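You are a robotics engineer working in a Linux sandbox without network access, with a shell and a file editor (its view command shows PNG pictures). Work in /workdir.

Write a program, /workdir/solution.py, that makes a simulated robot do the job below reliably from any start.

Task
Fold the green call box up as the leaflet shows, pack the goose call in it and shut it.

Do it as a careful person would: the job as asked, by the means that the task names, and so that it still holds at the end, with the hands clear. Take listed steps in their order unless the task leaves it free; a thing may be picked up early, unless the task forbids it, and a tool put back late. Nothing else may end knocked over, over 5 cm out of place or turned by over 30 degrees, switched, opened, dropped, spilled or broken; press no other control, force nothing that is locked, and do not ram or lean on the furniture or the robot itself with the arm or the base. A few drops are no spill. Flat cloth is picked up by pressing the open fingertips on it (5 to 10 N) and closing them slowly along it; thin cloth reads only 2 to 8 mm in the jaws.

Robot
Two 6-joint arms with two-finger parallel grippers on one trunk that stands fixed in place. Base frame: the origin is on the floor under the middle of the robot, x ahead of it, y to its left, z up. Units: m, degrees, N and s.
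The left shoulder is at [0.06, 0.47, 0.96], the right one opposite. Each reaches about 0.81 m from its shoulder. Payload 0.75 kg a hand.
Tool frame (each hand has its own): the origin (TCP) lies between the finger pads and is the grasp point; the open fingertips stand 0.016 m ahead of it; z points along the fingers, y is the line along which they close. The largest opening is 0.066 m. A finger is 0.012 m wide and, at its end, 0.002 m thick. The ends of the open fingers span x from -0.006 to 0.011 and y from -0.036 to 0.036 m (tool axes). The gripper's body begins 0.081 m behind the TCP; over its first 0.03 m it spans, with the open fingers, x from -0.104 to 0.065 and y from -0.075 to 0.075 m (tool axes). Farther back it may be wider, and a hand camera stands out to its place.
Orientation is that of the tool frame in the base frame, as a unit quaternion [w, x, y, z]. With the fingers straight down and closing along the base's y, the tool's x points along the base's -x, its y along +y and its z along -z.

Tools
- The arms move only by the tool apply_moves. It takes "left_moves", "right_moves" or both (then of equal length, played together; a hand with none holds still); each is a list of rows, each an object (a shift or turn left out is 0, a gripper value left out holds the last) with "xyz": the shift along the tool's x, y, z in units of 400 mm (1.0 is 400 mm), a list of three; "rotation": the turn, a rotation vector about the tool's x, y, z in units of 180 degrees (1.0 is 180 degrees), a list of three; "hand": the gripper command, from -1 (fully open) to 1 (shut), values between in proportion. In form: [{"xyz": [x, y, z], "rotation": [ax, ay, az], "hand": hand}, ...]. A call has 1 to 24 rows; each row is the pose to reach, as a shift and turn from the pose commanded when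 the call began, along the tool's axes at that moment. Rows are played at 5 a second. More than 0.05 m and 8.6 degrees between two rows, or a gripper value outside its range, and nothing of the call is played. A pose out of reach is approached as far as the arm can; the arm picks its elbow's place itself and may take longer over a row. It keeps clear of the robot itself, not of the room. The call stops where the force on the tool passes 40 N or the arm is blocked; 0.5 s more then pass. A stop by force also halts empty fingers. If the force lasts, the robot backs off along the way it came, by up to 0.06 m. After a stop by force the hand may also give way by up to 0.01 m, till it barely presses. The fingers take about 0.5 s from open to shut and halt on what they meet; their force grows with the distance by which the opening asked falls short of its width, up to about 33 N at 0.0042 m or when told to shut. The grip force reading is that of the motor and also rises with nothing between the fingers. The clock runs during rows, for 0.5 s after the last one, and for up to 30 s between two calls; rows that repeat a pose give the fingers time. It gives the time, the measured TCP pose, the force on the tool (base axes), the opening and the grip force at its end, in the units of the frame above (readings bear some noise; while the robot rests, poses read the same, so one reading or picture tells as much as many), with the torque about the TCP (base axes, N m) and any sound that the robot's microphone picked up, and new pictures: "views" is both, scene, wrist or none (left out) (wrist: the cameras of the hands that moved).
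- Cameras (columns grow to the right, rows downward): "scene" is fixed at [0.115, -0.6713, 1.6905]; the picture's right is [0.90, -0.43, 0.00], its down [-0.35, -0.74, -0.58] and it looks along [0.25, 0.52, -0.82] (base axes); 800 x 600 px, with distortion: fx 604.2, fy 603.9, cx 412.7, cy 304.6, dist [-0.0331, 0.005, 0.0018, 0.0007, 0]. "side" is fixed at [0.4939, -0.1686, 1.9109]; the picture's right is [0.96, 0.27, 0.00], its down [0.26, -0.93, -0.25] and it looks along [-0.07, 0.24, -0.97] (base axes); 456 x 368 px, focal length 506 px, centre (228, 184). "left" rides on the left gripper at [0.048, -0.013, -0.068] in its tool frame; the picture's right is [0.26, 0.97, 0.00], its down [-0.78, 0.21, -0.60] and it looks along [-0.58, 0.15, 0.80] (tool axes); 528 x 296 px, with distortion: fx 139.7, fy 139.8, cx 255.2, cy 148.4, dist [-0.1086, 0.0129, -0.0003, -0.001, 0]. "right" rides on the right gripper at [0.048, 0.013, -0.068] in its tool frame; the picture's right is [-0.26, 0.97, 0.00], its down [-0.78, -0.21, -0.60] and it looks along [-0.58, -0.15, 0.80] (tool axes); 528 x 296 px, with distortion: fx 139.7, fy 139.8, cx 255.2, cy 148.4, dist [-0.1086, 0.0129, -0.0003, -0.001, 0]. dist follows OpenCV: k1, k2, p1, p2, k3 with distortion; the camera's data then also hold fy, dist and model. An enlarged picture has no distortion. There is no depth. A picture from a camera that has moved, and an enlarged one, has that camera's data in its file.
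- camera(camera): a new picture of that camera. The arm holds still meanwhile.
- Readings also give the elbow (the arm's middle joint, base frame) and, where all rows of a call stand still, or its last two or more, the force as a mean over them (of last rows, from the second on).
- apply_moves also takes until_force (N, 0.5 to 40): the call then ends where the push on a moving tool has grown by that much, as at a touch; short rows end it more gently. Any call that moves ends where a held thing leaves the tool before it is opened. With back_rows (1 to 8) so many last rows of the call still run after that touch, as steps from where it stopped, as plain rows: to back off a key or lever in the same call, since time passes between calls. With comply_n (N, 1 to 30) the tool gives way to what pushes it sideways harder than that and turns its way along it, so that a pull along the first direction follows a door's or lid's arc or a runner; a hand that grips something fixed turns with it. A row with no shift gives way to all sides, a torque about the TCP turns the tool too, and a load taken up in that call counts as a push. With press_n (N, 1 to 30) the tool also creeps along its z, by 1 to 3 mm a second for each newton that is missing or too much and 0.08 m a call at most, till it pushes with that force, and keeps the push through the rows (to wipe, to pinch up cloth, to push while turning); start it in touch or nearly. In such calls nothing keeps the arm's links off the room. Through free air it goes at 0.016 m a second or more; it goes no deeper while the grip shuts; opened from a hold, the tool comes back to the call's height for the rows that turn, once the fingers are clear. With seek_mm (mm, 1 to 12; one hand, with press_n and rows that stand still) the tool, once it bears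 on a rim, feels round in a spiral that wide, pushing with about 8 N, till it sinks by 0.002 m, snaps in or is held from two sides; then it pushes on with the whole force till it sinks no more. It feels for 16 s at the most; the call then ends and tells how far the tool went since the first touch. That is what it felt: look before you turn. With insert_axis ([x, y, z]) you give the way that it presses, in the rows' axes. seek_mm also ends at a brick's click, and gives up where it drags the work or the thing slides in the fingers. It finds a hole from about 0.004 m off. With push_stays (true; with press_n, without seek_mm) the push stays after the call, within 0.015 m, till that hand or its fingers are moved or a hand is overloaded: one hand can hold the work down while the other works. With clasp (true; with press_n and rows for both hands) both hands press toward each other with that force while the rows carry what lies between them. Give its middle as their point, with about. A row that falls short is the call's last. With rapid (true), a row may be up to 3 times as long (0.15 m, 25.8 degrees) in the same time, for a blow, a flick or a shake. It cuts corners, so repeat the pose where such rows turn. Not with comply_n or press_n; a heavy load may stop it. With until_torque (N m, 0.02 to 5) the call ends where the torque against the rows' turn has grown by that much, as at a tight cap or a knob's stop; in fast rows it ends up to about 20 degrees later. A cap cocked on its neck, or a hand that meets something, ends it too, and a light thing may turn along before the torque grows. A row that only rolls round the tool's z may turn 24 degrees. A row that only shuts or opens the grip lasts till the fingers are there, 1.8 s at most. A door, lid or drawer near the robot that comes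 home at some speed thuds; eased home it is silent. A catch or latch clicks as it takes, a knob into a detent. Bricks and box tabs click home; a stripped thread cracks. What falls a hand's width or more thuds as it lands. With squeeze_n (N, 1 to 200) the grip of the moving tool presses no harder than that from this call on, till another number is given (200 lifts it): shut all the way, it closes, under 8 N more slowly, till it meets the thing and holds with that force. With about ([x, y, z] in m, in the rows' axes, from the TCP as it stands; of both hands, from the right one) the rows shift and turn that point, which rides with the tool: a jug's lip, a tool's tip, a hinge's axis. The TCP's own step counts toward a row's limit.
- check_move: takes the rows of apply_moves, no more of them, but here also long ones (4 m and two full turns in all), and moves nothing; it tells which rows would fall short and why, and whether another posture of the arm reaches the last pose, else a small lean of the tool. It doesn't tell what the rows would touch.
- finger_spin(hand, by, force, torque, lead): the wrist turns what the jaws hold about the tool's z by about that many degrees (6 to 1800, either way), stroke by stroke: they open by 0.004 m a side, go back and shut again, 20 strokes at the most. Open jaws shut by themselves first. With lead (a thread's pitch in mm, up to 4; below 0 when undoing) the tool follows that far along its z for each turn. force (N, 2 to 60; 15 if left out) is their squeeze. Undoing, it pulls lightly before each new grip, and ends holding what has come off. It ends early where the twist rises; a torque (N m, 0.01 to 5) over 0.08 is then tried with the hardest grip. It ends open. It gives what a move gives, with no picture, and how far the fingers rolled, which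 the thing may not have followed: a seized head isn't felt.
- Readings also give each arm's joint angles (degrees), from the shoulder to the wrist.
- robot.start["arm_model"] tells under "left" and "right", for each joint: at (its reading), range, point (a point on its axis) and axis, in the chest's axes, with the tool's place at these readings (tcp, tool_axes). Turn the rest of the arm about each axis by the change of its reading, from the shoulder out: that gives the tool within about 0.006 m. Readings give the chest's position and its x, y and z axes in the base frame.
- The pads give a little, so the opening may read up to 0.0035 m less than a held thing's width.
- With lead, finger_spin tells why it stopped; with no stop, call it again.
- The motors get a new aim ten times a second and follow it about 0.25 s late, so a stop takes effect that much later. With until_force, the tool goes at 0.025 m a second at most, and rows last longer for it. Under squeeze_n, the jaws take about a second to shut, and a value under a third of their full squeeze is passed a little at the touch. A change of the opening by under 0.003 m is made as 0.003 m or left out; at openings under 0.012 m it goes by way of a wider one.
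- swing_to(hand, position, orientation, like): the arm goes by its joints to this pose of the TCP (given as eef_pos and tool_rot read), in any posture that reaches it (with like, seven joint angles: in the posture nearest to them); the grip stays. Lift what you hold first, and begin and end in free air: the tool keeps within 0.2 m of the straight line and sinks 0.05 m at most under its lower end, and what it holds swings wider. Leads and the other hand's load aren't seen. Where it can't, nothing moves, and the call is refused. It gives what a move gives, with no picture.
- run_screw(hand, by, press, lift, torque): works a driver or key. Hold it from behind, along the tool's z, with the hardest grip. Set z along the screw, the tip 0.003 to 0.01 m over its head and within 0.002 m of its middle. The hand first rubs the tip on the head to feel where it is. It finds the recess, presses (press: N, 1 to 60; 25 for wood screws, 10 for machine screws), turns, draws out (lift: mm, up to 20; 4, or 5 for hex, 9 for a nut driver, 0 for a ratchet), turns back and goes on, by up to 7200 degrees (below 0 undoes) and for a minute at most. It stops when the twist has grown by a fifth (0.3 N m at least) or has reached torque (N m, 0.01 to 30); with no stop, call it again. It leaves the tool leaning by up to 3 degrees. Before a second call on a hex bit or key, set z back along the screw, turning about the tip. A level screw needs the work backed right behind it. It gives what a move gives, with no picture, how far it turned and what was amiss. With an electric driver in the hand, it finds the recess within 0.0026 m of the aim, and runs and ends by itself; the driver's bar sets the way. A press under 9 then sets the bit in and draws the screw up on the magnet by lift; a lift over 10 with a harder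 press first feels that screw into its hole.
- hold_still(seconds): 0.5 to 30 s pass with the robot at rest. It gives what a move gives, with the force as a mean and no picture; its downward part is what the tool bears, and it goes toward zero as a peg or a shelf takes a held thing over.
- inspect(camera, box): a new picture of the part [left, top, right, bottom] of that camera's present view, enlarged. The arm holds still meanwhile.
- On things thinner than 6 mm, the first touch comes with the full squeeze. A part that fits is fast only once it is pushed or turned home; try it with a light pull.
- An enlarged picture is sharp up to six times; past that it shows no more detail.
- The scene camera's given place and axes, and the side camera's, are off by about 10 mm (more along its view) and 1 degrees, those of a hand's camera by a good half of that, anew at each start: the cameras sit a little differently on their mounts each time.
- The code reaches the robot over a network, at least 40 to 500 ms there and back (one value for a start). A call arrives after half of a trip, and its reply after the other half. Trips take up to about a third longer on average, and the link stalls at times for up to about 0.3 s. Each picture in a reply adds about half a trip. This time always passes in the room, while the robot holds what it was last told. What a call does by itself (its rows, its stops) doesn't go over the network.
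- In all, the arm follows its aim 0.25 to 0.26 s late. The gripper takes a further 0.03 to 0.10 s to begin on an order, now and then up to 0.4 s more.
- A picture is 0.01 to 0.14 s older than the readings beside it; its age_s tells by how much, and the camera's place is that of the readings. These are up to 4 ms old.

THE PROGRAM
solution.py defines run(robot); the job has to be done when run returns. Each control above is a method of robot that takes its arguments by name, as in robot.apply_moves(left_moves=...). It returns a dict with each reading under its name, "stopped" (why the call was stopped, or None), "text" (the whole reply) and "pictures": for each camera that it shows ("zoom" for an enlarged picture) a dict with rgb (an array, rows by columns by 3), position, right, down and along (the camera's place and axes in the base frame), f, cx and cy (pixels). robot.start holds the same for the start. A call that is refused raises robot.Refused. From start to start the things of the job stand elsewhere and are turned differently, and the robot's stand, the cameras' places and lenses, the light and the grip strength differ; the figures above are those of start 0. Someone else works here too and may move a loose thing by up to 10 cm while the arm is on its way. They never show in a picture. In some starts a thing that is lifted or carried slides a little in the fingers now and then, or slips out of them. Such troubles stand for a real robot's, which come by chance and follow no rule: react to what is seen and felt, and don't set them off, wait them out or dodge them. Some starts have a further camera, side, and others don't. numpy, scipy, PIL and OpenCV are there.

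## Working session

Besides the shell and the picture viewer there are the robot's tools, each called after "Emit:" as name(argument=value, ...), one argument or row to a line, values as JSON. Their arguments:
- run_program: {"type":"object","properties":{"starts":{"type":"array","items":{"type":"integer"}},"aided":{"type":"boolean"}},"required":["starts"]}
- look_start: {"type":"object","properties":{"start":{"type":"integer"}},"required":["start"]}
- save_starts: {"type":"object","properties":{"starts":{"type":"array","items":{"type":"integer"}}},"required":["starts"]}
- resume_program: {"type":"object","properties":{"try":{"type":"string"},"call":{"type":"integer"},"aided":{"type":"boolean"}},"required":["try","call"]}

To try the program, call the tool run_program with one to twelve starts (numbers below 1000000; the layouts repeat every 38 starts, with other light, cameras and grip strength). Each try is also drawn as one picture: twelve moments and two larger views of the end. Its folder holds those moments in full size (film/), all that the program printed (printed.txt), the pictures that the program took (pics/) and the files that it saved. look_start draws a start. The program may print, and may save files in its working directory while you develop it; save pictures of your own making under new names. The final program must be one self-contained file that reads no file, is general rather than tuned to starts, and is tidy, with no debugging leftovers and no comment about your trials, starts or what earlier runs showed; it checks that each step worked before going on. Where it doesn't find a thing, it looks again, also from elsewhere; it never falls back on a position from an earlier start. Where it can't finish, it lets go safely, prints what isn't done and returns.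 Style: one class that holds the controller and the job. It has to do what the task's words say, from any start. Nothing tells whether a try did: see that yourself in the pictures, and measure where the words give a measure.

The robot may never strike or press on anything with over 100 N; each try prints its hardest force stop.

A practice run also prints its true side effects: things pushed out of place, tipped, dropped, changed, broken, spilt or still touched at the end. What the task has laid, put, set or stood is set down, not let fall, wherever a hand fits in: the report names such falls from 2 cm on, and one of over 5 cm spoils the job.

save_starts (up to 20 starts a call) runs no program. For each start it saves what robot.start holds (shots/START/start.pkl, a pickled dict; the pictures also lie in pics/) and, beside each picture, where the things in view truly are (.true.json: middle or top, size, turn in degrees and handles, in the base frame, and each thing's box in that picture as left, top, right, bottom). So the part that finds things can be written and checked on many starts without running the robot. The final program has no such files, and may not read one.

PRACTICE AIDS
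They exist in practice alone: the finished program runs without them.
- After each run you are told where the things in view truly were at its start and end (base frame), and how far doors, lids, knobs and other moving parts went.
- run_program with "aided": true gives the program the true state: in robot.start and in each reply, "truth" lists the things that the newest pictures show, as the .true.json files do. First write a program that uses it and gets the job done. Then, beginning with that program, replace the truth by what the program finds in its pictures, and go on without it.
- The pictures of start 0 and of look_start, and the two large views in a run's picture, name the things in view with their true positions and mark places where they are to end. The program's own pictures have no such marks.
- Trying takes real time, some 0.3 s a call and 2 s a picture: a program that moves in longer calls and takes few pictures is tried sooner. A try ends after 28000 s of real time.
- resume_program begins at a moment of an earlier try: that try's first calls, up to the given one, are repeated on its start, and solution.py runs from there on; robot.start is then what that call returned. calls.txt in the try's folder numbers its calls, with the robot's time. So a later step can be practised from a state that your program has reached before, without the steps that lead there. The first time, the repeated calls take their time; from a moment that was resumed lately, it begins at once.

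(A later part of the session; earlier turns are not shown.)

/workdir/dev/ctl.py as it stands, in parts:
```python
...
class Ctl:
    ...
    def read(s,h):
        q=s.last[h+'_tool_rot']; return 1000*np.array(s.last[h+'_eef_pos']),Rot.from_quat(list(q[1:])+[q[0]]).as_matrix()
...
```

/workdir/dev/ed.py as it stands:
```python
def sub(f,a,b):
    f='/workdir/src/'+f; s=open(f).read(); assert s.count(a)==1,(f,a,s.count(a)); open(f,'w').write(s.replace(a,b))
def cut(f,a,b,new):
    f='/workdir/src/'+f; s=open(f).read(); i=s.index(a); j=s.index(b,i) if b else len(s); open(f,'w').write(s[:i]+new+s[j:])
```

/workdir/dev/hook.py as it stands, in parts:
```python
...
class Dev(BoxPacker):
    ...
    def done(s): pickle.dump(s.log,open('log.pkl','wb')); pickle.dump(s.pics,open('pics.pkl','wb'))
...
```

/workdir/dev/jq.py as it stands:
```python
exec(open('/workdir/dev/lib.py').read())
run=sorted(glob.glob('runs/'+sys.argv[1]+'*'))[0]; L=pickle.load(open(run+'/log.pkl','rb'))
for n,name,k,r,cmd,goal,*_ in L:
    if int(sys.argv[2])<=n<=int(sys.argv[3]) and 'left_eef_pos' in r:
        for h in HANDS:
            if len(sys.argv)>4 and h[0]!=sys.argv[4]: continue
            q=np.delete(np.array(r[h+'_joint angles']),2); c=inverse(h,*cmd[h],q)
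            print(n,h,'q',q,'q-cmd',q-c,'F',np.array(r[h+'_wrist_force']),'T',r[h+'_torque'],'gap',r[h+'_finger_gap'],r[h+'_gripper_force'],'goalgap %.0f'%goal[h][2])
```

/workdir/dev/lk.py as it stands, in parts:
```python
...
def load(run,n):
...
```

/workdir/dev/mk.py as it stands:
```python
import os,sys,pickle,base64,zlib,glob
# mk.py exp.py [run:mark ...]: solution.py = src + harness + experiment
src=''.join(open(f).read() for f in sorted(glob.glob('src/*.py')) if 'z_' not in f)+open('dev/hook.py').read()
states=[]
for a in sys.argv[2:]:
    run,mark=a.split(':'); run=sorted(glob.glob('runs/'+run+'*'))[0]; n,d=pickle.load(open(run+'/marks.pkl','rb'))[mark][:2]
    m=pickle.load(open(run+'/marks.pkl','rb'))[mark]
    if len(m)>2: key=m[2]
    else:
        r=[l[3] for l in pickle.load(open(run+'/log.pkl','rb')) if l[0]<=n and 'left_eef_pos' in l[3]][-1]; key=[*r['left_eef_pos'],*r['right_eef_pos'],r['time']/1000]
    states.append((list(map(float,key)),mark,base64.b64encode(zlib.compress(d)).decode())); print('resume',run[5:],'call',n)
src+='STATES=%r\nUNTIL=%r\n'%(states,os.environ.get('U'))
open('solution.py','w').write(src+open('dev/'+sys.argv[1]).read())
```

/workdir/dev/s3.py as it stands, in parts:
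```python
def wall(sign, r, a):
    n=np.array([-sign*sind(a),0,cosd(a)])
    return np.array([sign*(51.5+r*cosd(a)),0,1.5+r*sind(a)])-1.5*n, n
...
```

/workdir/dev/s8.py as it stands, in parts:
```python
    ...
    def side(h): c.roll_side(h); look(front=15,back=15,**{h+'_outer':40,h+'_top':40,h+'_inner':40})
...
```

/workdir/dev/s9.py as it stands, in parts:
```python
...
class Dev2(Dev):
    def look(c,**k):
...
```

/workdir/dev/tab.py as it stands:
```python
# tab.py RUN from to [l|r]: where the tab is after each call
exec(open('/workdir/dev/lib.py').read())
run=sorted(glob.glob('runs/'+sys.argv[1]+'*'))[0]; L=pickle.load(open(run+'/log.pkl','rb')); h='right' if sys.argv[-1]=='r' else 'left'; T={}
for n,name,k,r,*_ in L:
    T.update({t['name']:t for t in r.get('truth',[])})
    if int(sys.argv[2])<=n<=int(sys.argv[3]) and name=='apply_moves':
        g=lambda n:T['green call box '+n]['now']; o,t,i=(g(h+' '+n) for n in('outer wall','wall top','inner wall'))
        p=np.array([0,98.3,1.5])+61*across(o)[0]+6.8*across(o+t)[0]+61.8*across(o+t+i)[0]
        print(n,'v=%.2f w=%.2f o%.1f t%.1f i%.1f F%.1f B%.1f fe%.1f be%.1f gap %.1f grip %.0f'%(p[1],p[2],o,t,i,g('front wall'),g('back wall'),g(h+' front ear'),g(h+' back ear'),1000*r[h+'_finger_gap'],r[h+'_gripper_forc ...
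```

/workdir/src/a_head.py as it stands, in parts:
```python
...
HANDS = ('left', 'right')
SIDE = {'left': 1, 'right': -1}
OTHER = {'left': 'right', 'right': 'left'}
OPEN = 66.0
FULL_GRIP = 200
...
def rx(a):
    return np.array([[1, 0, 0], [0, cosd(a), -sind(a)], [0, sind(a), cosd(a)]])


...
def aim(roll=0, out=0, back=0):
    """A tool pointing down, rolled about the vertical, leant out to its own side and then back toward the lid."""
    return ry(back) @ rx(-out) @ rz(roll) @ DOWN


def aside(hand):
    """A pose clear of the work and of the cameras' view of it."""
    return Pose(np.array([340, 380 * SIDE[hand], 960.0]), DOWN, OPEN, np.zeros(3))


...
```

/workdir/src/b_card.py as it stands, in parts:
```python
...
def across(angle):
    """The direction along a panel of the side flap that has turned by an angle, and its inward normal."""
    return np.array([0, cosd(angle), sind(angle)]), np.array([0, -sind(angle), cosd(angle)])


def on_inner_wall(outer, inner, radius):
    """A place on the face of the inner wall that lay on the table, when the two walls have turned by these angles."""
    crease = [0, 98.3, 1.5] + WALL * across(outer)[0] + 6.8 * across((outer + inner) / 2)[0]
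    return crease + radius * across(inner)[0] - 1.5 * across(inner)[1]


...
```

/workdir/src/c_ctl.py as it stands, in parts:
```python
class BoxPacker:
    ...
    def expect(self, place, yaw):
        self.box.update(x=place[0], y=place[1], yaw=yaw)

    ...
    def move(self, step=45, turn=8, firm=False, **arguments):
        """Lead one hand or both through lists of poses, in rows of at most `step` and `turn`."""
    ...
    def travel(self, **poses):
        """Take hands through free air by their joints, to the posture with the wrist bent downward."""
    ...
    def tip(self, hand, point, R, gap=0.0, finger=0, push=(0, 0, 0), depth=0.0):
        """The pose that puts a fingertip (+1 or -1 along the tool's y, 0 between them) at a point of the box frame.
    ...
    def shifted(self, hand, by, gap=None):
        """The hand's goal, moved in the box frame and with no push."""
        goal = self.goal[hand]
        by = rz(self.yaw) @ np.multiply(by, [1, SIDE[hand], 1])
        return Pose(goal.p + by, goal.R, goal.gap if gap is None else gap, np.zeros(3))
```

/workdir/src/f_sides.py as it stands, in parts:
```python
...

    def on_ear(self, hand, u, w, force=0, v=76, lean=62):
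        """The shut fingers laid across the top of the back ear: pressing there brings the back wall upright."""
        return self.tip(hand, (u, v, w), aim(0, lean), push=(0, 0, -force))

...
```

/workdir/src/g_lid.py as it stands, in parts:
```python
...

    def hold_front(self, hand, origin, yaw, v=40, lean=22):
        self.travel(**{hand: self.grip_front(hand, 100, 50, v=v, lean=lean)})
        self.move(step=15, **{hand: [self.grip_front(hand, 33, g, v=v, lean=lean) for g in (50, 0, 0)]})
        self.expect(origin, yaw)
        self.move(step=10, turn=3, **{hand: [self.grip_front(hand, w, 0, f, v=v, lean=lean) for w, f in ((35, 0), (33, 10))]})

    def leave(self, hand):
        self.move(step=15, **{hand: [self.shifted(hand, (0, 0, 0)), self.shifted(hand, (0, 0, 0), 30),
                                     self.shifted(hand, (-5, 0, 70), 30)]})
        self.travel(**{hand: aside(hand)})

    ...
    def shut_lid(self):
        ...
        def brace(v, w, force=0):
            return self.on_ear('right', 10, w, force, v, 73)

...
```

```bash
cd /workdir && python3 - <<'E'
import json,glob
f=sorted(glob.glob('shots/*/*.true.json')+glob.glob('shots/*/pics/*.true.json'))[0]
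d=json.load(open(f)); d=d if isinstance(d,list) else d.get('things',d)
for t in d: print({k:v for k,v in t.items() if k not in('box','in_picture')})
E
python3 dev/tab.py 063 248 256; python3 dev/tab.py 060 221 229; python3 dev/tab.py 059_start43 252 264;  python3 dev/tab.py 059_start43 283 294 r
```

```text
{'name': 'green call box', 'centre': [0.377, 0.205, 0.741], 'size': [0.196, 0.103, 0.003], 'yaw': -53.0, 'tilt': 0, 'foot_top_z': [0.74, 0.743]}
{'name': 'goose call', 'centre': [0.513, -0.082, 0.756], 'size': [0.132, 0.032, 0.032], 'yaw': -123.0, 'tilt': 0, 'foot_top_z': [0.74, 0.772]}
{'name': 'green call box inside', 'top': [0.38, 0.208, 0.743], 'size': [0.152, 0.076], 'yaw': -53.0}
{'name': 'green call box left back ear', 'centre': [0.371, 0.348, 0.741], 'handles': [[0.358, 0.359, 0.741]], 'moves': 'turns', 'axis': [0.8, 0.6, 0.0], 'pivot': [0.387, 0.331, 0.741], 'now': 0.0, 'shut_open': [90.0, 0.0]}
{'name': 'green call box left outer wall', 'centre': [0.3, 0.309, 0.741], 'moves': 'turns', 'axis': [0.8, 0.6, 0.0], 'pivot': [0.318, 0.284, 0.741], 'now': -0.0, 'shut_open': [90.0, 0.0]}
{'name': 'green call box left wall top', 'centre': [0.28, 0.336, 0.741], 'moves': 'turns', 'axis': [0.8, 0.6, 0.0], 'pivot': [0.282, 0.333, 0.741], 'now': -0.0, 'shut_open': [90.0, 0.0]}
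{'name': 'green call box back wall', 'centre': [0.443, 0.254, 0.741], 'moves': 'turns', 'axis': [0.6, -0.8, 0.0], 'pivot': [0.418, 0.236, 0.741], 'now': -0.0, 'shut_open': [90.0, 0.0]}
{'name': 'green call box left inner wall', 'centre': [0.26, 0.363, 0.741], 'handles': [[0.247, 0.38, 0.741]], 'moves': 'turns', 'axis': [0.8, 0.6, 0.0], 'pivot': [0.278, 0.339, 0.741], 'now': -0.0, 'shut_open': [90.0, 0.0]}
{'name': 'green call box left lid wing', 'centre': [0.442, 0.39, 0.741], 'handles': [[0.437, 0.413, 0.741]], 'moves': 'turns', 'axis': [0.8, 0.6, 0.0], 'pivot': [0.454, 0.371, 0.741], 'now': 0.0, 'shut_open': [90.0, 0.0]}
{'name': 'green call box left front ear', 'centre': [0.242, 0.252, 0.741], 'handles': [[0.235, 0.267, 0.741]], 'moves': 'turns', 'axis': [0.8, 0.6, 0.0], 'pivot': [0.254, 0.232, 0.741], 'now': -0.0, 'shut_open': [90.0, 0.0]}
{'name': 'green call box lid', 'centre': [0.507, 0.302, 0.741], 'moves': 'turns', 'axis': [0.6, -0.8, 0.0], 'pivot': [0.467, 0.272, 0.741], 'now': -0.0, 'shut_open': [90.0, 0.0]}
{'name': 'green call box front wall', 'centre': [0.311, 0.157, 0.741], 'moves': 'turns', 'axis': [-0.6, 0.8, 0.0], 'pivot': [0.335, 0.175, 0.741], 'now': 0.0, 'shut_open': [90.0, 0.0]}
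{'name': 'green call box right back ear', 'centre': [0.512, 0.159, 0.741], 'handles': [[0.519, 0.143, 0.741]], 'moves': 'turns', 'axis': [-0.8, -0.6, 0.0], 'pivot': [0.5, 0.179, 0.741], 'now': 0.0, 'shut_open': [90.0, 0.0]}
{'name': 'green call box tuck flap', 'centre': [0.569, 0.348, 0.741], 'handles': [[0.584, 0.359, 0.741]], 'moves': 'turns', 'axis': [0.6, -0.8, 0.0], 'pivot': [0.547, 0.332, 0.741], 'now': -0.0, 'shut_open': [90.0, 0.0]}
{'name': 'green call box right outer wall', 'centre': [0.454, 0.102, 0.741], 'moves': 'turns', 'axis': [-0.8, -0.6, 0.0], 'pivot': [0.435, 0.126, 0.741], 'now': -0.0, 'shut_open': [90.0, 0.0]}
{'name': 'green call box right lid wing', 'centre': [0.572, 0.215, 0.741], 'handles': [[0.593, 0.203, 0.741]], 'moves': 'turns', 'axis': [-0.8, -0.6, 0.0], 'pivot': [0.558, 0.231, 0.741], 'now': 0.0, 'shut_open': [90.0, 0.0]}
248 v=92.03 w=3.34 o90.1 t67.1 i112.9 F88.4 B91.2 fe89.6 be89.6 gap 8.3 grip 33 
249 v=92.02 w=3.04 o90.0 t69.9 i110.2 F88.3 B91.2 fe89.5 be89.5 gap 9.3 grip 6 
250 v=92.00 w=2.97 o90.0 t70.5 i109.6 F88.3 B91.2 fe89.5 be89.5 gap 9.7 grip 8 
251 v=91.97 w=2.90 o89.9 t71.2 i108.9 F88.3 B91.2 fe89.5 be89.5 gap 9.7 grip 8 
252 v=91.81 w=2.74 o89.9 t72.6 i107.4 F88.3 B91.2 fe89.5 be89.5 gap 10.5 grip 7 
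253 v=90.80 w=2.63 o89.7 t73.9 i105.2 F88.3 B91.2 fe89.5 be89.5 gap 12.0 grip 8 
254 v=90.77 w=2.52 o89.7 t74.9 i104.2 F88.3 B91.2 fe89.5 be89.5 gap 13.2 grip 9 
255 v=90.74 w=2.39 o89.7 t76.0 i103.1 F88.3 B91.2 fe89.5 be89.5 gap 14.3 grip 10 
256 v=90.73 w=2.38 o89.7 t76.1 i103.0 F88.3 B91.2 fe89.5 be89.5 gap 30.3 grip 0 
221 v=72.46 w=3.56 o89.1 t94.8 i67.2 F89.8 B91.0 fe89.5 be89.4 gap 21.5 grip 18 
222 v=91.96 w=2.86 o89.9 t71.6 i108.5 F90.0 B91.2 fe89.5 be89.5 gap 8.5 grip 26 
223 v=92.03 w=2.73 o89.9 t72.7 i107.5 F90.0 B91.2 fe89.5 be89.5 gap 8.5 grip 20 
224 v=92.01 w=2.69 o89.9 t73.1 i107.1 F90.0 B91.2 fe89.5 be89.5 gap 8.5 grip 20 
225 v=91.99 w=2.61 o89.9 t73.8 i106.4 F90.0 B91.2 fe89.5 be89.5 gap 8.8 grip 14 
226 v=91.96 w=2.52 o89.8 t74.7 i105.5 F90.0 B91.2 fe89.5 be89.5 gap 8.8 grip 10 
227 v=91.93 w=2.40 o89.8 t75.7 i104.5 F90.0 B91.2 fe89.5 be89.5 gap 8.8 grip 10 
228 v=91.96 w=2.09 o89.7 t78.5 i101.8 F90.0 B91.2 fe89.5 be89.5 gap 9.0 grip 7 
229 v=91.93 w=1.90 o89.7 t80.1 i100.2 F90.0 B91.2 fe89.5 be89.5 gap 9.2 grip 4 click
252 v=91.92 w=3.06 o90.0 t69.7 i110.3 F89.7 B91.4 fe89.5 be89.5 gap 8.1 grip 30 
253 v=92.01 w=2.99 o90.0 t70.3 i109.8 F89.6 B91.4 fe89.5 be89.5 gap 8.1 grip 30 
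256 v=83.19 w=3.38 o89.3 t73.8 i98.2 F89.6 B90.9 fe89.5 be89.4 gap 15.2 grip 2 
257 v=91.91 w=3.01 o90.0 t70.1 i109.9 F89.6 B91.0 fe89.5 be89.5 gap 8.5 grip 16 
258 v=92.11 w=1.69 o89.9 t81.7 i98.8 F89.6 B91.0 fe89.5 be89.5 gap 8.5 grip 30 click
261 v=90.72 w=1.83 o89.6 t80.9 i98.3 F89.6 B90.9 fe89.5 be89.5 gap 30.3 grip 0 
262 v=90.72 w=1.83 o89.6 t80.9 i98.3 F89.6 B90.9 fe89.5 be89.5 gap 30.3 grip 0 
263 v=90.72 w=1.83 o89.6 t80.9 i98.3 F89.6 B90.9 fe89.5 be89.5 gap 0.0 grip 23 
264 v=90.86 w=0.30 o89.6 t93.8 i85.6 F89.6 B90.9 fe89.6 be89.6 gap 0.0 grip 23 
283 v=91.96 w=3.15 o90.0 t68.9 i111.1 F90.1 B90.7 fe89.5 be89.5 gap 8.1 grip 30 
284 v=92.03 w=2.36 o90.1 t75.8 i104.5 F90.2 B90.7 fe89.6 be89.6 gap 8.1 grip 30 
287 v=90.72 w=2.35 o89.7 t76.4 i102.7 F90.2 B90.7 fe89.5 be89.5 gap 16.3 grip 0 
288 v=92.09 w=2.17 o89.9 t77.6 i102.8 F90.0 B90.7 fe89.5 be89.5 gap 8.5 grip 30 
289 v=91.98 w=1.53 o90.2 t82.8 i97.6 F90.0 B90.7 fe89.7 be89.7 gap 8.5 grip 30 click
292 v=90.70 w=1.65 o89.6 t82.5 i96.7 F90.0 B90.7 fe89.5 be89.5 gap 30.3 grip 0 
293 v=90.70 w=1.65 o89.6 t82.5 i96.7 F90.1 B90.6 fe89.5 be89.5 gap 0.0 grip 24 
294 v=90.77 w=0.15 o90.0 t94.7 i84.6 F90.1 B90.6 fe89.5 be89.5 gap 0.0 grip 24 
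```

```bash
cd /workdir && cat > dev/tabmap.py <<'E'
exec(open('/workdir/dev/lib.py').read())
for run in [r for a in sys.argv[1:] for r in sorted(glob.glob('runs/'+a+'*'))]:
    try: L=pickle.load(open(run+'/log.pkl','rb'))
    except Exception: continue
    T={}; done=set(); last=None
    for n,name,k,r,cmd,goal,*ex in L:
        T.update({t['name']:t for t in r.get('truth',[])})
        for h in HANDS:
            g=lambda m:T['green call box '+m]['now']
            try: o,t,i=(g(h+' '+m) for m in('outer wall','wall top','inner wall')); F,B=g('front wall'),g('back wall')
            except KeyError: continue
            p=np.array([0,98.3,1.5])+61*across(o)[0]+6.8*across(o+t)[0]+61.8*across(o+t+i)[0]
            if 86<p[1]<95 and p[2]<3.9 and h not in done and name=='apply_moves' and (t,i)!=last:
                last=(t,i); print(run[5:],h[0],n,'%.1f/%.2f t%.1f F%.1f B%.1f gap%.1f grip%.0f push%.0f Fz%.0f'%(p[1],p[2],t,F,B,1000*r[h+'_finger_gap'],r[h+'_gripper_force'],-goal[h][3][2],r[h+'_wrist_force'][2]),r.get('heard') or '')
                if p[2]<1.95: done.add(h)
E
python3 dev/tabmap.py 035 036 037 038 039 040 052 054 059_start4[015] 061 | cut -c1-100
```

```text
035_start8 l 126 92.0/3.17 t68.8 F90.1 B79.1 gap8.2 grip33 push-0 Fz-5 
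035_start8 l 127 91.9/3.19 t68.6 F90.1 B79.5 gap8.2 grip33 push8 Fz26 
035_start8 r 148 91.9/3.21 t68.3 F89.5 B79.1 gap8.2 grip33 push-0 Fz-4 
035_start8 r 149 92.0/3.25 t68.0 F89.4 B79.5 gap8.2 grip33 push8 Fz26 
037_start8 l 130 92.0/3.03 t70.0 F90.2 B89.7 gap8.4 grip25 push-0 Fz-2 
037_start8 l 132 90.4/3.10 t69.6 F90.3 B89.7 gap30.2 grip0 push-0 Fz-8 
039_start8 l 126 91.9/3.03 t70.0 F90.2 B89.9 gap8.2 grip33 push-0 Fz-8 
039_start8 l 127 92.0/3.03 t70.0 F90.2 B89.9 gap8.4 grip18 push-0 Fz-7 
039_start8 l 128 91.9/3.03 t70.0 F90.2 B89.9 gap8.6 grip10 push-0 Fz-8 
039_start8 l 129 91.9/1.86 t80.5 F90.2 B89.8 gap9.0 grip10 push6 Fz11 click
040_start8 l 124 92.1/3.15 t68.9 F89.0 B90.7 gap8.2 grip33 push-0 Fz-8 
040_start8 l 125 92.0/3.15 t68.9 F89.0 B90.7 gap8.8 grip12 push-0 Fz-7 
040_start8 l 126 92.0/1.80 t81.0 F89.0 B90.7 gap9.5 grip10 push9 Fz12 click
040_start8 r 145 92.1/3.15 t68.9 F89.7 B90.5 gap8.2 grip33 push-0 Fz-11 
040_start8 r 146 92.0/3.16 t68.8 F89.8 B90.5 gap8.6 grip12 push-0 Fz-11 
040_start8 r 147 92.0/1.62 t82.5 F89.7 B90.5 gap9.2 grip10 push9 Fz13 click
052_start1 l 215 92.0/3.01 t70.1 F89.3 B91.4 gap8.4 grip33 push-0 Fz-8 
052_start1 l 217 92.0/2.99 t70.3 F89.3 B91.4 gap9.3 grip9 push9 Fz14 
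052_start1 r 240 92.0/3.18 t68.6 F89.7 B83.4 gap8.1 grip33 push-0 Fz-13 
052_start1 r 242 92.1/1.54 t82.9 F89.8 B87.5 gap9.3 grip10 push9 Fz16 click
054_start1 l 224 92.0/3.09 t69.4 F89.5 B91.4 gap8.7 grip17 push-0 Fz-7 
054_start1 l 225 92.0/3.00 t70.2 F89.5 B91.4 gap9.0 grip16 push18 Fz28 
054_start1 l 226 86.6/3.41 t69.4 F89.7 B91.4 gap14.2 grip1 push-0 Fz-9 
054_start1 l 227 92.0/3.07 t69.6 F89.8 B91.4 gap9.0 grip23 push-0 Fz-3 
054_start1 l 228 92.0/2.96 t70.6 F89.8 B91.4 gap8.7 grip21 push22 Fz34 
054_start1 l 229 90.7/2.43 t75.7 F90.5 B91.2 gap13.9 grip1 push-0 Fz-9 
054_start1 l 230 92.0/2.33 t76.3 F90.6 B91.3 gap8.7 grip26 push-0 Fz-4 
054_start1 l 231 92.1/1.78 t80.8 F90.6 B91.3 gap8.7 grip25 push27 Fz37 click
054_start1 r 263 92.0/3.00 t70.2 F91.2 B90.0 gap8.4 grip21 push-0 Fz-8 
054_start1 r 264 92.0/1.81 t80.3 F90.5 B90.0 gap8.4 grip21 push14 Fz32 click
059_start40 l 211 92.0/3.21 t68.3 F90.2 B91.3 gap8.2 grip31 push-0 Fz-7 
059_start40 l 212 92.0/2.63 t73.4 F90.2 B91.3 gap8.3 grip31 push14 Fz1 
059_start40 l 215 90.7/2.36 t76.3 F89.9 B91.1 gap16.3 grip0 push-0 Fz-8 
059_start40 l 216 92.0/2.22 t77.1 F89.9 B91.1 gap8.3 grip31 push-0 Fz7 
059_start40 l 217 92.0/1.84 t80.3 F89.9 B91.1 gap8.3 grip32 push19 Fz0 click
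059_start40 r 242 92.1/3.14 t69.0 F90.0 B90.7 gap8.2 grip30 push-0 Fz-9 
059_start40 r 243 92.0/2.65 t73.2 F90.0 B90.7 gap8.3 grip32 push14 Fz0 
059_start40 r 246 92.0/2.09 t78.5 F90.0 B90.7 gap16.5 grip1 push-0 Fz-10 
059_start40 r 247 92.0/2.10 t78.2 F90.0 B90.7 gap8.3 grip31 push-0 Fz6 
059_start40 r 248 92.0/1.80 t80.5 F89.9 B90.7 gap8.3 grip31 push19 Fz1 click
059_start41 l 216 92.0/3.35 t67.0 F90.1 B91.2 gap8.3 grip33 push-0 Fz-11 
059_start41 l 217 92.0/3.14 t68.9 F90.0 B91.2 gap8.3 grip33 push14 Fz1 
059_start41 l 221 91.9/3.06 t69.7 F89.9 B91.0 gap8.5 grip17 push-0 Fz4 
059_start41 l 222 92.0/2.82 t71.5 F89.9 B91.0 gap8.3 grip33 push19 Fz34 
059_start41 l 223 86.6/3.66 t67.0 F89.6 B90.4 gap13.8 grip1 push-0 Fz-8 
059_start41 l 224 92.0/3.04 t69.9 F89.6 B90.4 gap8.5 grip33 push-0 Fz3 
059_start41 l 225 92.0/2.69 t72.7 F89.6 B90.4 gap8.3 grip33 push22 Fz36 
059_start41 l 226 90.7/2.75 t72.8 F88.9 B90.2 gap16.3 grip0 push-0 Fz-8 
059_start41 l 227 92.0/2.70 t72.9 F88.9 B90.1 gap8.3 grip33 push-0 Fz8 
059_start41 l 228 92.1/2.17 t77.5 F88.9 B90.1 gap8.3 grip33 push22 Fz-1 
059_start41 l 231 90.8/2.36 t76.3 F88.8 B90.0 gap16.3 grip0 push-0 Fz-7 
059_start41 l 240 90.7/2.39 t76.0 F89.8 B89.7 gap66.0 grip0 push-0 Fz-2 
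059_start41 l 241 90.9/2.46 t75.4 F88.1 B89.3 gap66.0 grip0 push-0 Fz-2 
059_start41 l 243 90.8/2.47 t75.3 F89.5 B89.1 gap0.0 grip25 push-0 Fz5 
059_start41 l 247 90.8/2.59 t74.2 F90.0 B84.5 gap56.5 grip0 push2 Fz-7 
059_start41 l 248 90.7/2.60 t74.1 F90.0 B84.4 gap56.5 grip0 push2 Fz-7 
059_start41 l 252 90.7/2.56 t73.9 F90.0 B91.3 gap46.5 grip0 push2 Fz2 
059_start41 l 253 90.7/2.65 t73.8 F89.9 B91.3 gap36.5 grip0 push1 Fz3 
059_start41 l 255 92.0/2.69 t73.1 F89.2 B91.3 gap8.3 grip33 push-0 Fz-9 
059_start41 l 256 92.0/2.58 t73.9 F89.2 B91.3 gap8.3 grip33 push14 Fz36 
059_start41 l 257 90.8/2.58 t73.9 F89.2 B91.3 gap16.3 grip0 push-0 Fz-8 
059_start41 l 258 92.0/2.61 t73.8 F89.2 B91.3 gap8.3 grip33 push-0 Fz6 
059_start41 l 259 92.0/2.48 t74.5 F89.2 B91.3 gap8.3 grip33 push19 Fz-0 
059_start41 l 263 92.1/3.11 t69.2 F88.3 B90.9 gap8.0 grip33 push-0 Fz3 
059_start41 l 264 92.0/2.79 t72.1 F88.3 B90.9 gap8.3 grip33 push22 Fz1 
059_start41 l 268 92.1/3.44 t66.1 F88.3 B90.0 gap8.3 grip31 push-0 Fz4 
059_start41 l 269 92.0/2.96 t70.6 F88.3 B90.0 gap8.3 grip31 push22 Fz0 
059_start45 l 236 92.0/3.26 t67.8 F90.6 B91.2 gap8.2 grip33 push-0 Fz-9 
059_start45 l 237 91.9/1.86 t80.4 F90.6 B91.2 gap8.5 grip33 push14 Fz-0 click
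059_start45 r 262 92.0/3.19 t68.4 F90.0 B90.8 gap8.2 grip32 push-0 Fz-7 
059_start45 r 263 92.0/1.86 t79.9 F90.0 B90.8 gap8.4 grip33 push14 Fz38 click
061_start44 l 248 92.0/3.21 t68.3 F88.6 B91.4 gap8.3 grip33 push-0 Fz-7 
061_start44 l 249 92.0/3.20 t68.4 F88.6 B91.4 gap8.5 grip21 push7 Fz17 
061_start44 l 251 92.0/3.21 t68.3 F88.6 B91.4 gap8.9 grip10 push3 Fz0 
061_start46 l 215 92.0/3.25 t67.9 F89.6 B91.4 gap8.1 grip33 push-0 Fz-9 
061_start46 l 216 91.9/3.26 t67.8 F89.5 B91.4 gap8.5 grip20 push7 Fz16 
061_start46 l 217 92.0/3.25 t67.9 F89.5 B91.4 gap8.5 grip14 push4 Fz0 
061_start46 l 218 92.0/3.26 t67.8 F89.5 B91.4 gap8.9 grip11 push3 Fz0 
061_start47 l 251 92.0/3.25 t67.9 F88.3 B91.3 gap8.2 grip33 push-0 Fz-3 
061_start47 l 253 92.0/3.24 t68.0 F88.3 B91.4 gap8.6 grip14 push4 Fz0 
061_start47 l 254 92.0/3.26 t67.8 F88.3 B91.4 gap8.6 grip10 push3 Fz0 
061_start47 l 255 91.9/3.27 t67.7 F88.3 B91.4 gap9.0 grip7 push2 Fz10 
```

```bash
cd /workdir && python3 - <<'E'
exec(open('dev/ed.py').read())
cut('f_sides.py','    def on_ear(self',None,'''    def laid_across(self, hand, u, v, w, force=0, lean=62):
        """The shut fingers laid across the top of a side wall."""
        return self.tip(hand, (u, v, w), aim(0, lean), push=(0, 0, -force))

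    def grip_front(self, hand, height, gap, force=0, tilt=0):
        """A hand astride the front wall, out of the other hand's way; `tilt` raises the box's far side."""
        edge = np.array([0, 98.3, 0])
        return self.tip(hand, edge + rx(-tilt) @ ([-51.5, 40, height] - edge), aim(90, 22 + tilt), gap, push=(0, 0, -force))

    def hold_front(self, hand, origin, yaw):
        """Take the box by its front wall, slide it to a place and hold it down there."""
        self.travel(**{hand: self.grip_front(hand, 100, 50), OTHER[hand]: aside(OTHER[hand])})
        self.move(step=15, **{hand: [self.grip_front(hand, 33, gap) for gap in (50, 0, 0)]})
        self.expect(origin, yaw)
        self.move(step=10, turn=3, **{hand: [self.grip_front(hand, 35, 0), self.grip_front(hand, 33, 0, 10)]})

    def let_go(self, hand):
        self.move(step=15, **{hand: [self.grip_front(hand, w, gap) for w, gap in ((33, 0), (33, 30), (100, 30))]})

    def roll_side(self, hand):
        """Raise the outer wall and roll the inner wall over the ears: one finger backs the one, one leads the other."""
        other = OTHER[hand]

        def finger(point, lean, gap=0, push=(0, 0, 0), which=-1):
            return self.tip(hand, np.add(point, (3, 0, 0)), rx(-lean) @ aim(back=np.clip(lean, 0, 30) / 3 - 25), gap, which, push)

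        def lead(*stages):
            self.move(step=12, **{hand: [finger(on_inner_wall(outer, inner, radius), lean, gap, 2 * across(inner)[1])
                                         for outer, inner, radius, lean, gap in stages]})

        def backing(outer, clear=3):
            up, inward = across(outer)
            return finger([0, 98.3, 1.5] + 42 * up - clear * inward, 56, OPEN, which=1)

        if self.box[hand + ' outer'] < 25:
            self.travel(**{hand: finger((0, 265, 70), 47)})
            self.move(step=15, turn=3, **{other: [self.grip_front(other, 33, 0, 2, 13)], hand: [finger((0, 255, 18), 47)]})
            self.move(step=15, **{hand: [finger((0, 205, 18), 47)]})
            self.move(turn=3, **{other: [self.grip_front(other, 33, 0), self.grip_front(other, 33, 0, 10)]})
            lead((22, 30, 38, 50, 0), (35, 48, 38, 50, 0), (52, 75, 38, 50, 30), (65, 98, 38, 52, 62))
            lead((78, 118, 39, 54, 63), (90, 135, 40, 54, 63), (90, 165, 42, 35, 57))
        else:
            self.travel(**{hand: finger((0, 200, 50), 56, OPEN, which=1)})
            self.move(step=12, **{hand: [backing(70, 25), backing(70), backing(86)]})
            lead((90, 165, 42, 35, 57))
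        lead((90, 185, 42, 22, 52), (90, 200, 42, 11, 47))
        lead((90, 225, 42, 0, 37), (90, 245, 42, -7, 26))
        self.box.update({'front': 89, 'back': 87, hand + ' top': 94, hand + ' inner': 86,
                         **{hand + name: 90 for name in (' outer', ' front ear', ' back ear')}})

    def seat_tab(self, hand):
        """Pinch the rolled side shut, then slide down it with a light grip till the tab clicks into its slot.

        The tab drags over the base on its way, so the hand leans out while it closes: that lifts the inner wall.
        """
        def astride(height, gap=0, lean=0, force=0):
            return self.tip(hand, (5, 94, height), rx(-lean) @ aim(back=-25), gap, push=(0, 0, -force))

        for _ in range(4):
            gaps = np.linspace(self.gap(hand), 8, 6)[1:]
            closing = [astride(28 + k / 2, gap, 2.5 * k - 5) for k, gap in enumerate(gaps)]
            self.move(squeeze_n=FULL_GRIP, **{hand: closing + [astride(30, 0, 4), astride(30, 0, 2)]})
            if self.gap(hand) < 11:
                self.move(squeeze_n=10, **{hand: [astride(29)] * 3})
                self.move(step=2, firm=True, **{hand: [astride(27, 0, -1, 9), astride(16, 0, -3, 9)]})
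                if 'click' in self.sounds:
                    break
            gap = self.gap(hand) + 5
            self.move(**{hand: [self.shifted(hand, (0, 0, 0), gap)] * 2 + [astride(27, gap, -7)]})
        self.move(step=15, squeeze_n=FULL_GRIP, **{hand: [astride(18, 30)] * 2 + [astride(100, 30)]})

    def press_side(self, hand):
        """Press on top of the rolled side, so that its tab is fully home."""
        self.move(**{hand: [self.laid_across(hand, -5, 82, 110), self.laid_across(hand, -5, 82, 74)]})
        for force in (8, 14):
            self.move(step=3, **{hand: [self.laid_across(hand, -5, 82, 65, force)] * 2})
            if 'click' in self.sounds:
                break
        self.move(step=20, **{hand: [self.laid_across(hand, -5, 82, 80), self.laid_across(hand, -5, 110, 110)]})

    def lock_side(self, hand):
        if self.box[hand + ' outer'] < 78:
            self.sounds.clear()
            self.hold_front(OTHER[hand], (400, 0), -11 * SIDE[hand])
            self.roll_side(hand)
            self.seat_tab(hand)
            self.let_go(OTHER[hand])
        self.press_side(hand)

    def side_locked(self, hand):
        clicked = 'click' in self.sounds
        self.look(front=15, back=15, **{hand + name: 70 for name in ('_outer', '_top', '_inner')[:1 if clicked else 3]})
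        return clicked and self.box[hand + ' outer'] > 78
''')
cut('g_lid.py','    def hold_front(','    def leave(','')
sub('g_lid.py',"self.on_ear('right', 10, w, force, v, 73)","self.laid_across('right', 10, v, w, force, 73)")
E
python3 dev/mk.py s9.py && python3 dev/dry.py 1 | tail -25
```

```text
== cal call 22 t=47
== parked call 29 t=64
== loose call 56 t=134
  #64 ['fold_front:902'] {'right table': 3}
== walls call 77 t=206
== faced call 82 t=220
== earsL call 102 t=281
== earsR call 122 t=341
  #131 ['lead:1021'] {'left jump': -21}
== sideL call 142 t=384
  #151 ['lead:1021'] {'right jump': -21}
== sideR call 162 t=426
  #181 ['turn:1235'] {'left deck': 7}
== wings call 195 t=507
== packed call 204 t=530
  #206 ['shut_lid:1298'] {'right table': -4}
== shut call 224 t=588
The box is folded, packed and shut.
time 588 calls 224
```

```bash
cd /workdir && grep -n "jump" dev/dry.py; sed -n 1,200p dev/dry.py | head -70; python3 dev/jq.py 065 211 216 l
```

```text
40:                note(h+' jump',-np.abs(q-s.q[h]).max(),-20); s.q[h]=q; s.gap[h]=33*(1-r['hand'])
# dry run of solution.py on a kinematic stand-in: reach, joint limits, clearances to table, deck and the other hand
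import sys,pickle,numpy as np,os
from scipy.spatial import cKDTree
start=pickle.load(open('shots/%s/start.pkl'%(sys.argv[1] if len(sys.argv)>1 else 8),'rb'))
import json; start['truth']=[t for c in start['pictures'] for t in json.load(open('shots/%s/pics/000_%s.true.json'%(sys.argv[1] if len(sys.argv)>1 else 8,c)))['things']]
src=open('solution.py').read(); os.makedirs('/tmp/dry',exist_ok=True); os.chdir('/tmp/dry'); G={}; exec(src,G); G['DRY']=True; G['say']=lambda *a:print(*a) if a[0]=='==' else None
globals().update({k:G[k] for k in 'forward inverse linkage turn_by Rotation LIMITS HANDS Dev'.split()})
def boxpts(x,y,z,d=8):
    g=np.stack(np.meshgrid(*[np.linspace(a,b,max(2,int(abs(b-a)/d)+1)) for a,b in(x,y,z)]),-1).reshape(-1,3); return g
def hand_pts(h,gap):
    P=[boxpts((-20,20),(-75,75),(-70,-95)),boxpts((20,35),(-40,40),(-90,-95)),boxpts((-30,25),(-28,28),(-95,-165)),boxpts((-104,-60),(-22,22),(-92,-130)),boxpts((-60,-30),(-15,15),(-110,-130)),
       boxpts((45,65),np.array([-23,-3])*(1 if h=='left' else -1),(-68,-88)),boxpts((-35,35),(-35,35),(-165,-235),12)]
    F=[]
    for t in np.arange(8,88,6):
        w=min(6+.34*t,27); a=.09*t; b=min(2+.37*t,24)
        for s in(1,-1): F+=[[2.5+x,s*(gap/2+y),16-t] for x in(-w,0,w) for y in(a,b)]
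    return np.vstack(P),np.array(F)
class Fake:
    class Refused(Exception): pass
    def __init__(s):
        s.start=start; s.t=0; s.n=0; s.q={h:np.delete(np.array(start[h+'_joint angles']),2) for h in HANDS}; s.gap={h:66. for h in HANDS}; s.dev=None
    def state(s):
        r=dict(heard='click',stopped=None,text='',time=s.t,pictures={},truth=start['truth'])
        for h in HANDS:
            p,R=forward(h,s.q[h]); x=Rotation.from_matrix(R).as_quat()
            r.update({h+'_eef_pos':p/1000,h+'_tool_rot':[x[3],*x[:3]],h+'_joint angles':np.insert(s.q[h],2,0),h+'_finger_gap':max(s.gap[h],3)/1000,h+'_wrist_force':np.zeros(3),h+'_gripper_force':0})
        return r
    def hold_still(s,seconds): s.t+=seconds; s.n+=1; return s.state()
    def camera(s,**k): s.n+=1; return s.state()
    inspect=swing_to=camera
    def apply_moves(s,**k):
        s.n+=1; rows={h:k[h+'_moves'] for h in HANDS if h+'_moves' in k}; base={h:forward(h,s.q[h]) for h in rows}; worst={}
        def note(key,v,lim):
            if v<lim: worst[key]=min(worst.get(key,1e9),v)
        N=len(next(iter(rows.values())))
        for i in range(N):
            for h in rows:
                r=rows[h][i]; p,R=base[h]; q=inverse(h,p+R@np.array(r['xyz'])*400,R@turn_by(np.array(r['rotation'])*180),s.q[h])
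                if q is None: note(h+' unreachable',0,1); continue
                note(h+' jump',-np.abs(q-s.q[h]).max(),-20); s.q[h]=q; s.gap[h]=33*(1-r['hand'])
                m=np.minimum(q-LIMITS[0],LIMITS[1]-q); note('%s limit j%d'%(h,m.argmin()),m.min(),6); note(h+' singular',abs(q[4]),14)
            W={}
            for h in HANDS:
                q=s.q[h]+s.dev.offset[h]; p,R,pts,_=linkage(h,q); B,F=hand_pts(h,s.gap[h]); B=p+B@R.T; F=p+F@R.T; W[h]=np.vstack([B,F])
                if h in rows:
                    note(h+' table',B[:,2].min()-740,5); X=W[h]; note(h+' deck',np.maximum(X[:,0]-180,X[:,2]-835).min(),15)
            if s.travelling:
                P=G['folded'](s.dev.box)[0]; M=np.array([P[G['OWNER']==k].mean(0) for k in range(len(G['RIMS']))])[G['OWNER']]; P=np.vstack([P+t*(M-P) for t in (0,.2,.4,.6,.8)])
                for h in rows: note(h+' box',cKDTree(P).query(W[h],distance_upper_bound=40)[0].min(),18)
            note('hands',cKDTree(W['left']).query(W['right'],distance_upper_bound=40)[0].min(),22)
        s.t+=.2*N+.7
        if worst: print('  #%d'%s.dev.n,[fr.name+':%d'%fr.lineno for fr in __import__('traceback').extract_stack() if fr.filename=='<string>' and fr.name not in('call','play','move','travel','run','<lambda>')][-1:],{a:round(float(b)) for a,b in worst.items()})
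        return s.state()
f=Fake(); init=Dev.__init__
def init2(s,robot):
    init(s,robot); f.dev=s
    if G.get('STATE'):
        for h in HANDS: f.q[h]=inverse(h,*s.command[h],np.array([45,30,100,0,120,0.])); f.gap[h]=s.goal[h].gap
        s.reply=f.state()
    else: s.T=G['truth_of'](start); tb(s); s.callat=[np.array(s.T['goose call']['centre'])*1000,s.T['goose call']['yaw']]
tb=Dev.true_box; Dev.__init__=init2; Dev.true_box=lambda s:None
Dev.miss=lambda s,h:np.zeros(3); Dev.view=lambda s,c:None; G['on_fingers']=lambda v,m:m
G['search']=lambda v,b,*a:dict(f.dev.box); G['fit']=lambda v,b,l,*a,**k:(b,1,dict.fromkeys(l,0)); G['edges']=lambda *a:None; G['adjust']=lambda b,sh,o,m:(b,o,m,0); G['settle']=lambda v,b,l:b
G['calls_in']=lambda v:[(0,*getattr(f.dev,'callat',(G['PARK'],90)))]
rc=Dev.release_call
def rel(s): s.callat=(G['PARK'],90); rc(s)
Dev.release_call=rel
pc=Dev.put_call_in
def pci(s,*a): r=pc(s,*a); s.callat=(s.origin+[5,0,16],90); return r
Dev.put_call_in=pci
211 left q [ 37.8  31.1 102.3  60.3  25.7 -16. ] q-cmd [-0.3  1.3  0.4 -0.3  0.3  0.3] F [ 1.5  0.2 -4.1] T [-0.04, -0.03, 0.12] gap 0.0559 0.1 goalgap 57
212 left q [48.3 33.6 95.2 -8.1 28.2 49.5] q-cmd [-0.2 -0.1  0.7  0.7 -0.3 -0.5] F [-6.9  9.   6. ] T [-0.37, -0.05, -0.04] gap 0.0466 0.1 goalgap 47
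213 left q [ 52.8  37.2  91.9 -26.9  35.7  65.5] q-cmd [ 0.2 -0.1  1.   0.4 -0.7  0.1] F [-6.3  7.8  5.2] T [-0.36, -0.05, -0.03] gap 0.037 0.6 goalgap 37
214 left q [ 52.6  37.7  92.9 -28.   33.8  66.2] q-cmd [ 0.8 -0.2 -0.2  0.5 -0.3 -0.2] F [ 2.2 -5.3  6.5] T [0.1, 0.17, 0.15] gap 0.0263 1.6 goalgap 26
215 left q [ 51.9  36.8  94.2 -28.   33.4  66.8] q-cmd [ 0.6  1.9  0.  -0.3 -0.6  1.8] F [  9.2 -14.5  -9. ] T [-0.07, -0.29, 0.13] gap 0.0081 33.2 goalgap 0
216 left q [ 51.4  36.6  95.5 -27.2  30.8  65.2] q-cmd [ 0.7 -0.5 -0.3 -0.  -0.1  0. ] F [ 2.1 -5.  10.1] T [0.21, 0.15, 0.25] gap 0.0092 5.9 goalgap 0
```

```bash
cd /workdir && U=sideR python3 dev/mk.py s9.py 061_start42:earsR 061_start44:earsR 061_start46:earsR 061_start47:earsR 059_start41:earsR 059_start40:earsR 059_start43:earsR 059_start45:earsR >/dev/null
```

```text
(no output)
```

Emit:
resume_program(
  try="061_start46",
  call=198,
  aided=true,
)

```text
start 46: the program ran to its end; ended at 697 s after 114 calls; force stops 0; side effects: none; picture: runs/066_start46/film.png
truly, at the start (base frame, m): green call box middle [0.348, 0.035, 0.741], turned -90.0 degrees; goose call middle [0.434, -0.28, 0.756], turned -23.0 degrees; green call box inside top [0.352, 0.035, 0.743], turned -90.0 degrees; green call box right inner wall middle [0.347, -0.161, 0.741], turned to -0.0 degrees (shut 90.0, open 0.0); green call box right wall top middle [0.347, -0.128, 0.741], turned to -0.0 degrees (shut 90.0, open 0.0); green call box right outer wall middle [0.347, -0.094, 0.741], turned to -0.0 degrees (shut 90.0, open 0.0); green call box right front ear middle [0.267, -0.082, 0.741], turned to -0.0 degrees (shut 90.0, open 0.0); green call box front wall middle [0.266, 0.035,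 0.741], turned to 0.0 degrees (shut 90.0, open 0.0); green call box right back ear middle [0.428, -0.083, 0.741], turned to 0.0 degrees (shut 90.0, open 0.0); green call box left front ear middle [0.267, 0.153, 0.741], turned to -0.0 degrees (shut 90.0, open 0.0); green call box left outer wall middle [0.348, 0.164, 0.741], turned to -0.0 degrees (shut 90.0, open 0.0); green call box left wall top middle [0.348, 0.198, 0.741], turned to -0.0 degrees (shut 90.0, open 0.0); green call box back wall middle [0.43, 0.035, 0.741], turned to -0.0 degrees (shut 90.0, open 0.0); green call box left inner wall middle [0.348, 0.231, 0.741], turned to -0.0 degrees (shut 90.0, open 0.0); green call box right lid wing middle [0.51, -0.075, 0.741], turned to 0.0 degrees (shut 90.0, open 0.0); green call box left back ear middle [0.428, 0.152, 0.741], turned to 0.0 degrees (shut 90.0, open 0.0)
truly, at the end (base frame, m): green call box middle [0.402, 0.001, 0.741], turned -100.0 degrees; goose call middle [0.58, -0.263, 0.756], turned -90.0 degrees; green call box inside top [0.406, 0.001, 0.743], turned -100.0 degrees; green call box right inner wall middle [0.366, -0.191, 0.743], turned to 0.4 degrees (shut 90.0, open 0.0); green call box right lid wing middle [0.455, -0.12, 0.85], turned to 0.1 degrees (shut 90.0, open 0.0); green call box left wall top middle [0.426, 0.135, 0.793], turned to 32.8 degrees (shut 90.0, open 0.0); green call box right wall top middle [0.372, -0.159, 0.742], turned to 0.8 degrees (shut 90.0, open 0.0); green call box left inner wall middle [0.421, 0.109, 0.807], turned to 73.6 degrees (shut 90.0, open 0.0); green call box right outer wall middle [0.378, -0.126, 0.742], turned to 0.6 degrees (shut 90.0, open 0.0); green call box left outer wall middle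 [0.423, 0.117, 0.766], turned to 51.8 degrees (shut 90.0, open 0.0); green call box left front ear middle [0.39, 0.1, 0.771], turned to 90.0 degrees (shut 90.0, open 0.0); green call box left lid wing middle [0.494, 0.095, 0.85], turned to 0.1 degrees (shut 90.0, open 0.0); green call box right back ear middle [0.419, -0.096, 0.774], turned to 94.9 degrees (shut 90.0, open 0.0); green call box right front ear middle [0.356, -0.082, 0.771], turned to 102.8 degrees (shut 90.0, open 0.0); green call box left back ear middle [0.452, 0.086, 0.774], turned to 95.2 degrees (shut 90.0, open 0.0); green call box tuck flap middle [0.494, -0.016, 0.924], turned to 0.2 degrees (shut 90.0, open 0.0)
truly, parts that move: green call box right inner wall turns from 90 (shut) to 0 (open) degrees: -0 at the start, -0 to 0.5 on the way, 0.4 at the end; green call box right wall top turns from 90 (shut) to 0 (open) degrees: -0 at the start, -0 to 1 on the way, 0.8 at the end; green call box right outer wall turns from 90 (shut) to 0 (open) degrees: -0 at the start, -0 to 10 on the way, 0.6 at the end; green call box right front ear turns from 90 (shut) to 0 (open) degrees: -0 at the start, -0 to 103.2 on the way, 102.8 at the end; green call box front wall turns from 90 (shut) to 0 (open) degrees: 0 at the start, 0 to 91.5 on the way, 89.5 at the end; green call box right back ear turns from 90 (shut) to 0 (open) degrees: 0 at the start, 0 to 95.2 on the way, 94.9 at the end; green call box left front ear turns from 90 (shut) to 0 (open) degrees: -0 at the start, -0 to 104 on the way, 90 at the end; green call box left outer wall turns from 90 (shut) to 0 (open) degrees: -0 at the start, -0 to 90.8 on the way, 51.8 at the end
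Not done: lock the left side, lock the right side (three attempts did not do it).
```

Emit:
resume_program(
  try="061_start42",
  call=249,
  aided=true,
)

```text
start 42: the program ran to its end; ended at 684 s after 110 calls; force stops 0; side effects: none; picture: runs/067_start42/film.png
truly, at the start (base frame, m): green call box middle [0.356, 0.152, 0.741], turned -92.0 degrees; goose call middle [0.413, -0.194, 0.756], turned 89.0 degrees; green call box inside top [0.36, 0.152, 0.743], turned -92.0 degrees; green call box right inner wall middle [0.348, -0.044, 0.741], turned to -0.0 degrees (shut 90.0, open 0.0); green call box right wall top middle [0.349, -0.011, 0.741], turned to -0.0 degrees (shut 90.0, open 0.0); green call box right outer wall middle [0.351, 0.023, 0.741], turned to -0.0 degrees (shut 90.0, open 0.0); green call box right back ear middle [0.432, 0.031, 0.741], turned to 0.0 degrees (shut 90.0, open 0.0); green call box right lid wing middle [0.514, 0.036, 0.741], turned to 0.0 degrees (shut 90.0, open 0.0); green call box right front ear middle [0.271, 0.038, 0.741], turned to -0.0 degrees (shut 90.0, open 0.0); green call box left wall top middle [0.363, 0.315, 0.741], turned to -0.0 degrees (shut 90.0, open 0.0); green call box left outer wall middle [0.362, 0.281, 0.741], turned to -0.0 degrees (shut 90.0, open 0.0); green call box left inner wall middle [0.365, 0.348, 0.741], turned to -0.0 degrees (shut 90.0, open 0.0); green call box left back ear middle [0.442, 0.266, 0.741], turned to 0.0 degrees (shut 90.0, open 0.0); green call box left front ear middle [0.281, 0.273, 0.741], turned to -0.0 degrees (shut 90.0, open 0.0); green call box left lid wing middle [0.523, 0.254, 0.741], turned to 0.0 degrees (shut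 90.0, open 0.0); green call box back wall middle [0.438, 0.148, 0.741], turned to -0.0 degrees (shut 90.0, open 0.0)
truly, at the end (base frame, m): green call box middle [0.4, -0.004, 0.741], turned -100.0 degrees; goose call middle [0.578, -0.285, 0.756], turned 89.0 degrees; green call box inside top [0.404, -0.005, 0.743], turned -100.0 degrees; green call box right inner wall middle [0.364, -0.197, 0.743], turned to 0.2 degrees (shut 90.0, open 0.0); green call box left wall top middle [0.424, 0.13, 0.793], turned to 33.3 degrees (shut 90.0, open 0.0); green call box right wall top middle [0.37, -0.164, 0.742], turned to 0.8 degrees (shut 90.0, open 0.0); green call box right lid wing middle [0.477, -0.13, 0.842], turned to 0.4 degrees (shut 90.0, open 0.0); green call box left inner wall middle [0.419, 0.103, 0.807], turned to 74.1 degrees (shut 90.0, open 0.0); green call box right outer wall middle [0.376, -0.131, 0.742], turned to 0.7 degrees (shut 90.0, open 0.0); green call box left outer wall middle [0.421, 0.111, 0.766], turned to 51.8 degrees (shut 90.0, open 0.0); green call box left front ear middle [0.388, 0.095, 0.771], turned to 89.8 degrees (shut 90.0, open 0.0); green call box right back ear middle [0.425, -0.103, 0.777], turned to 95.2 degrees (shut 90.0, open 0.0); green call box right front ear middle [0.354, -0.087, 0.771], turned to 102.8 degrees (shut 90.0, open 0.0); green call box left lid wing middle [0.517, 0.085, 0.842], turned to 0.0 degrees (shut 90.0, open 0.0); green call box left back ear middle [0.459, 0.082, 0.777], turned to 88.5 degrees (shut 90.0, open 0.0); green call box tuck flap middle [0.525, -0.027, 0.913], turned to 11.4 degrees (shut 90.0, open 0.0)
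truly, parts that move: green call box right inner wall turns from 90 (shut) to 0 (open) degrees: -0 at the start, -0.1 to 0.3 on the way, 0.2 at the end; green call box right wall top turns from 90 (shut) to 0 (open) degrees: -0 at the start, -0.1 to 0.9 on the way, 0.8 at the end; green call box right outer wall turns from 90 (shut) to 0 (open) degrees: -0 at the start, -0 to 7.2 on the way, 0.7 at the end; green call box right back ear turns from 90 (shut) to 0 (open) degrees: 0 at the start, 0 to 95.5 on the way, 95.2 at the end; green call box right lid wing turns from 90 (shut) to 0 (open) degrees: 0 at the start, 0 to 0.5 on the way, 0.4 at the end; green call box right front ear turns from 90 (shut) to 0 (open) degrees: -0 at the start, -0 to 103.1 on the way, 102.8 at the end; green call box left wall top turns from 90 (shut) to 0 (open) degrees: -0 at the start, -0 to 67.4 on the way, 33.3 at the end; green call box left outer wall turns from 90 (shut) to 0 (open) degrees: -0 at the start, -0 to 90.8 on the way, 51.8 at the end
Not done: lock the left side, lock the right side (three attempts did not do it).
```

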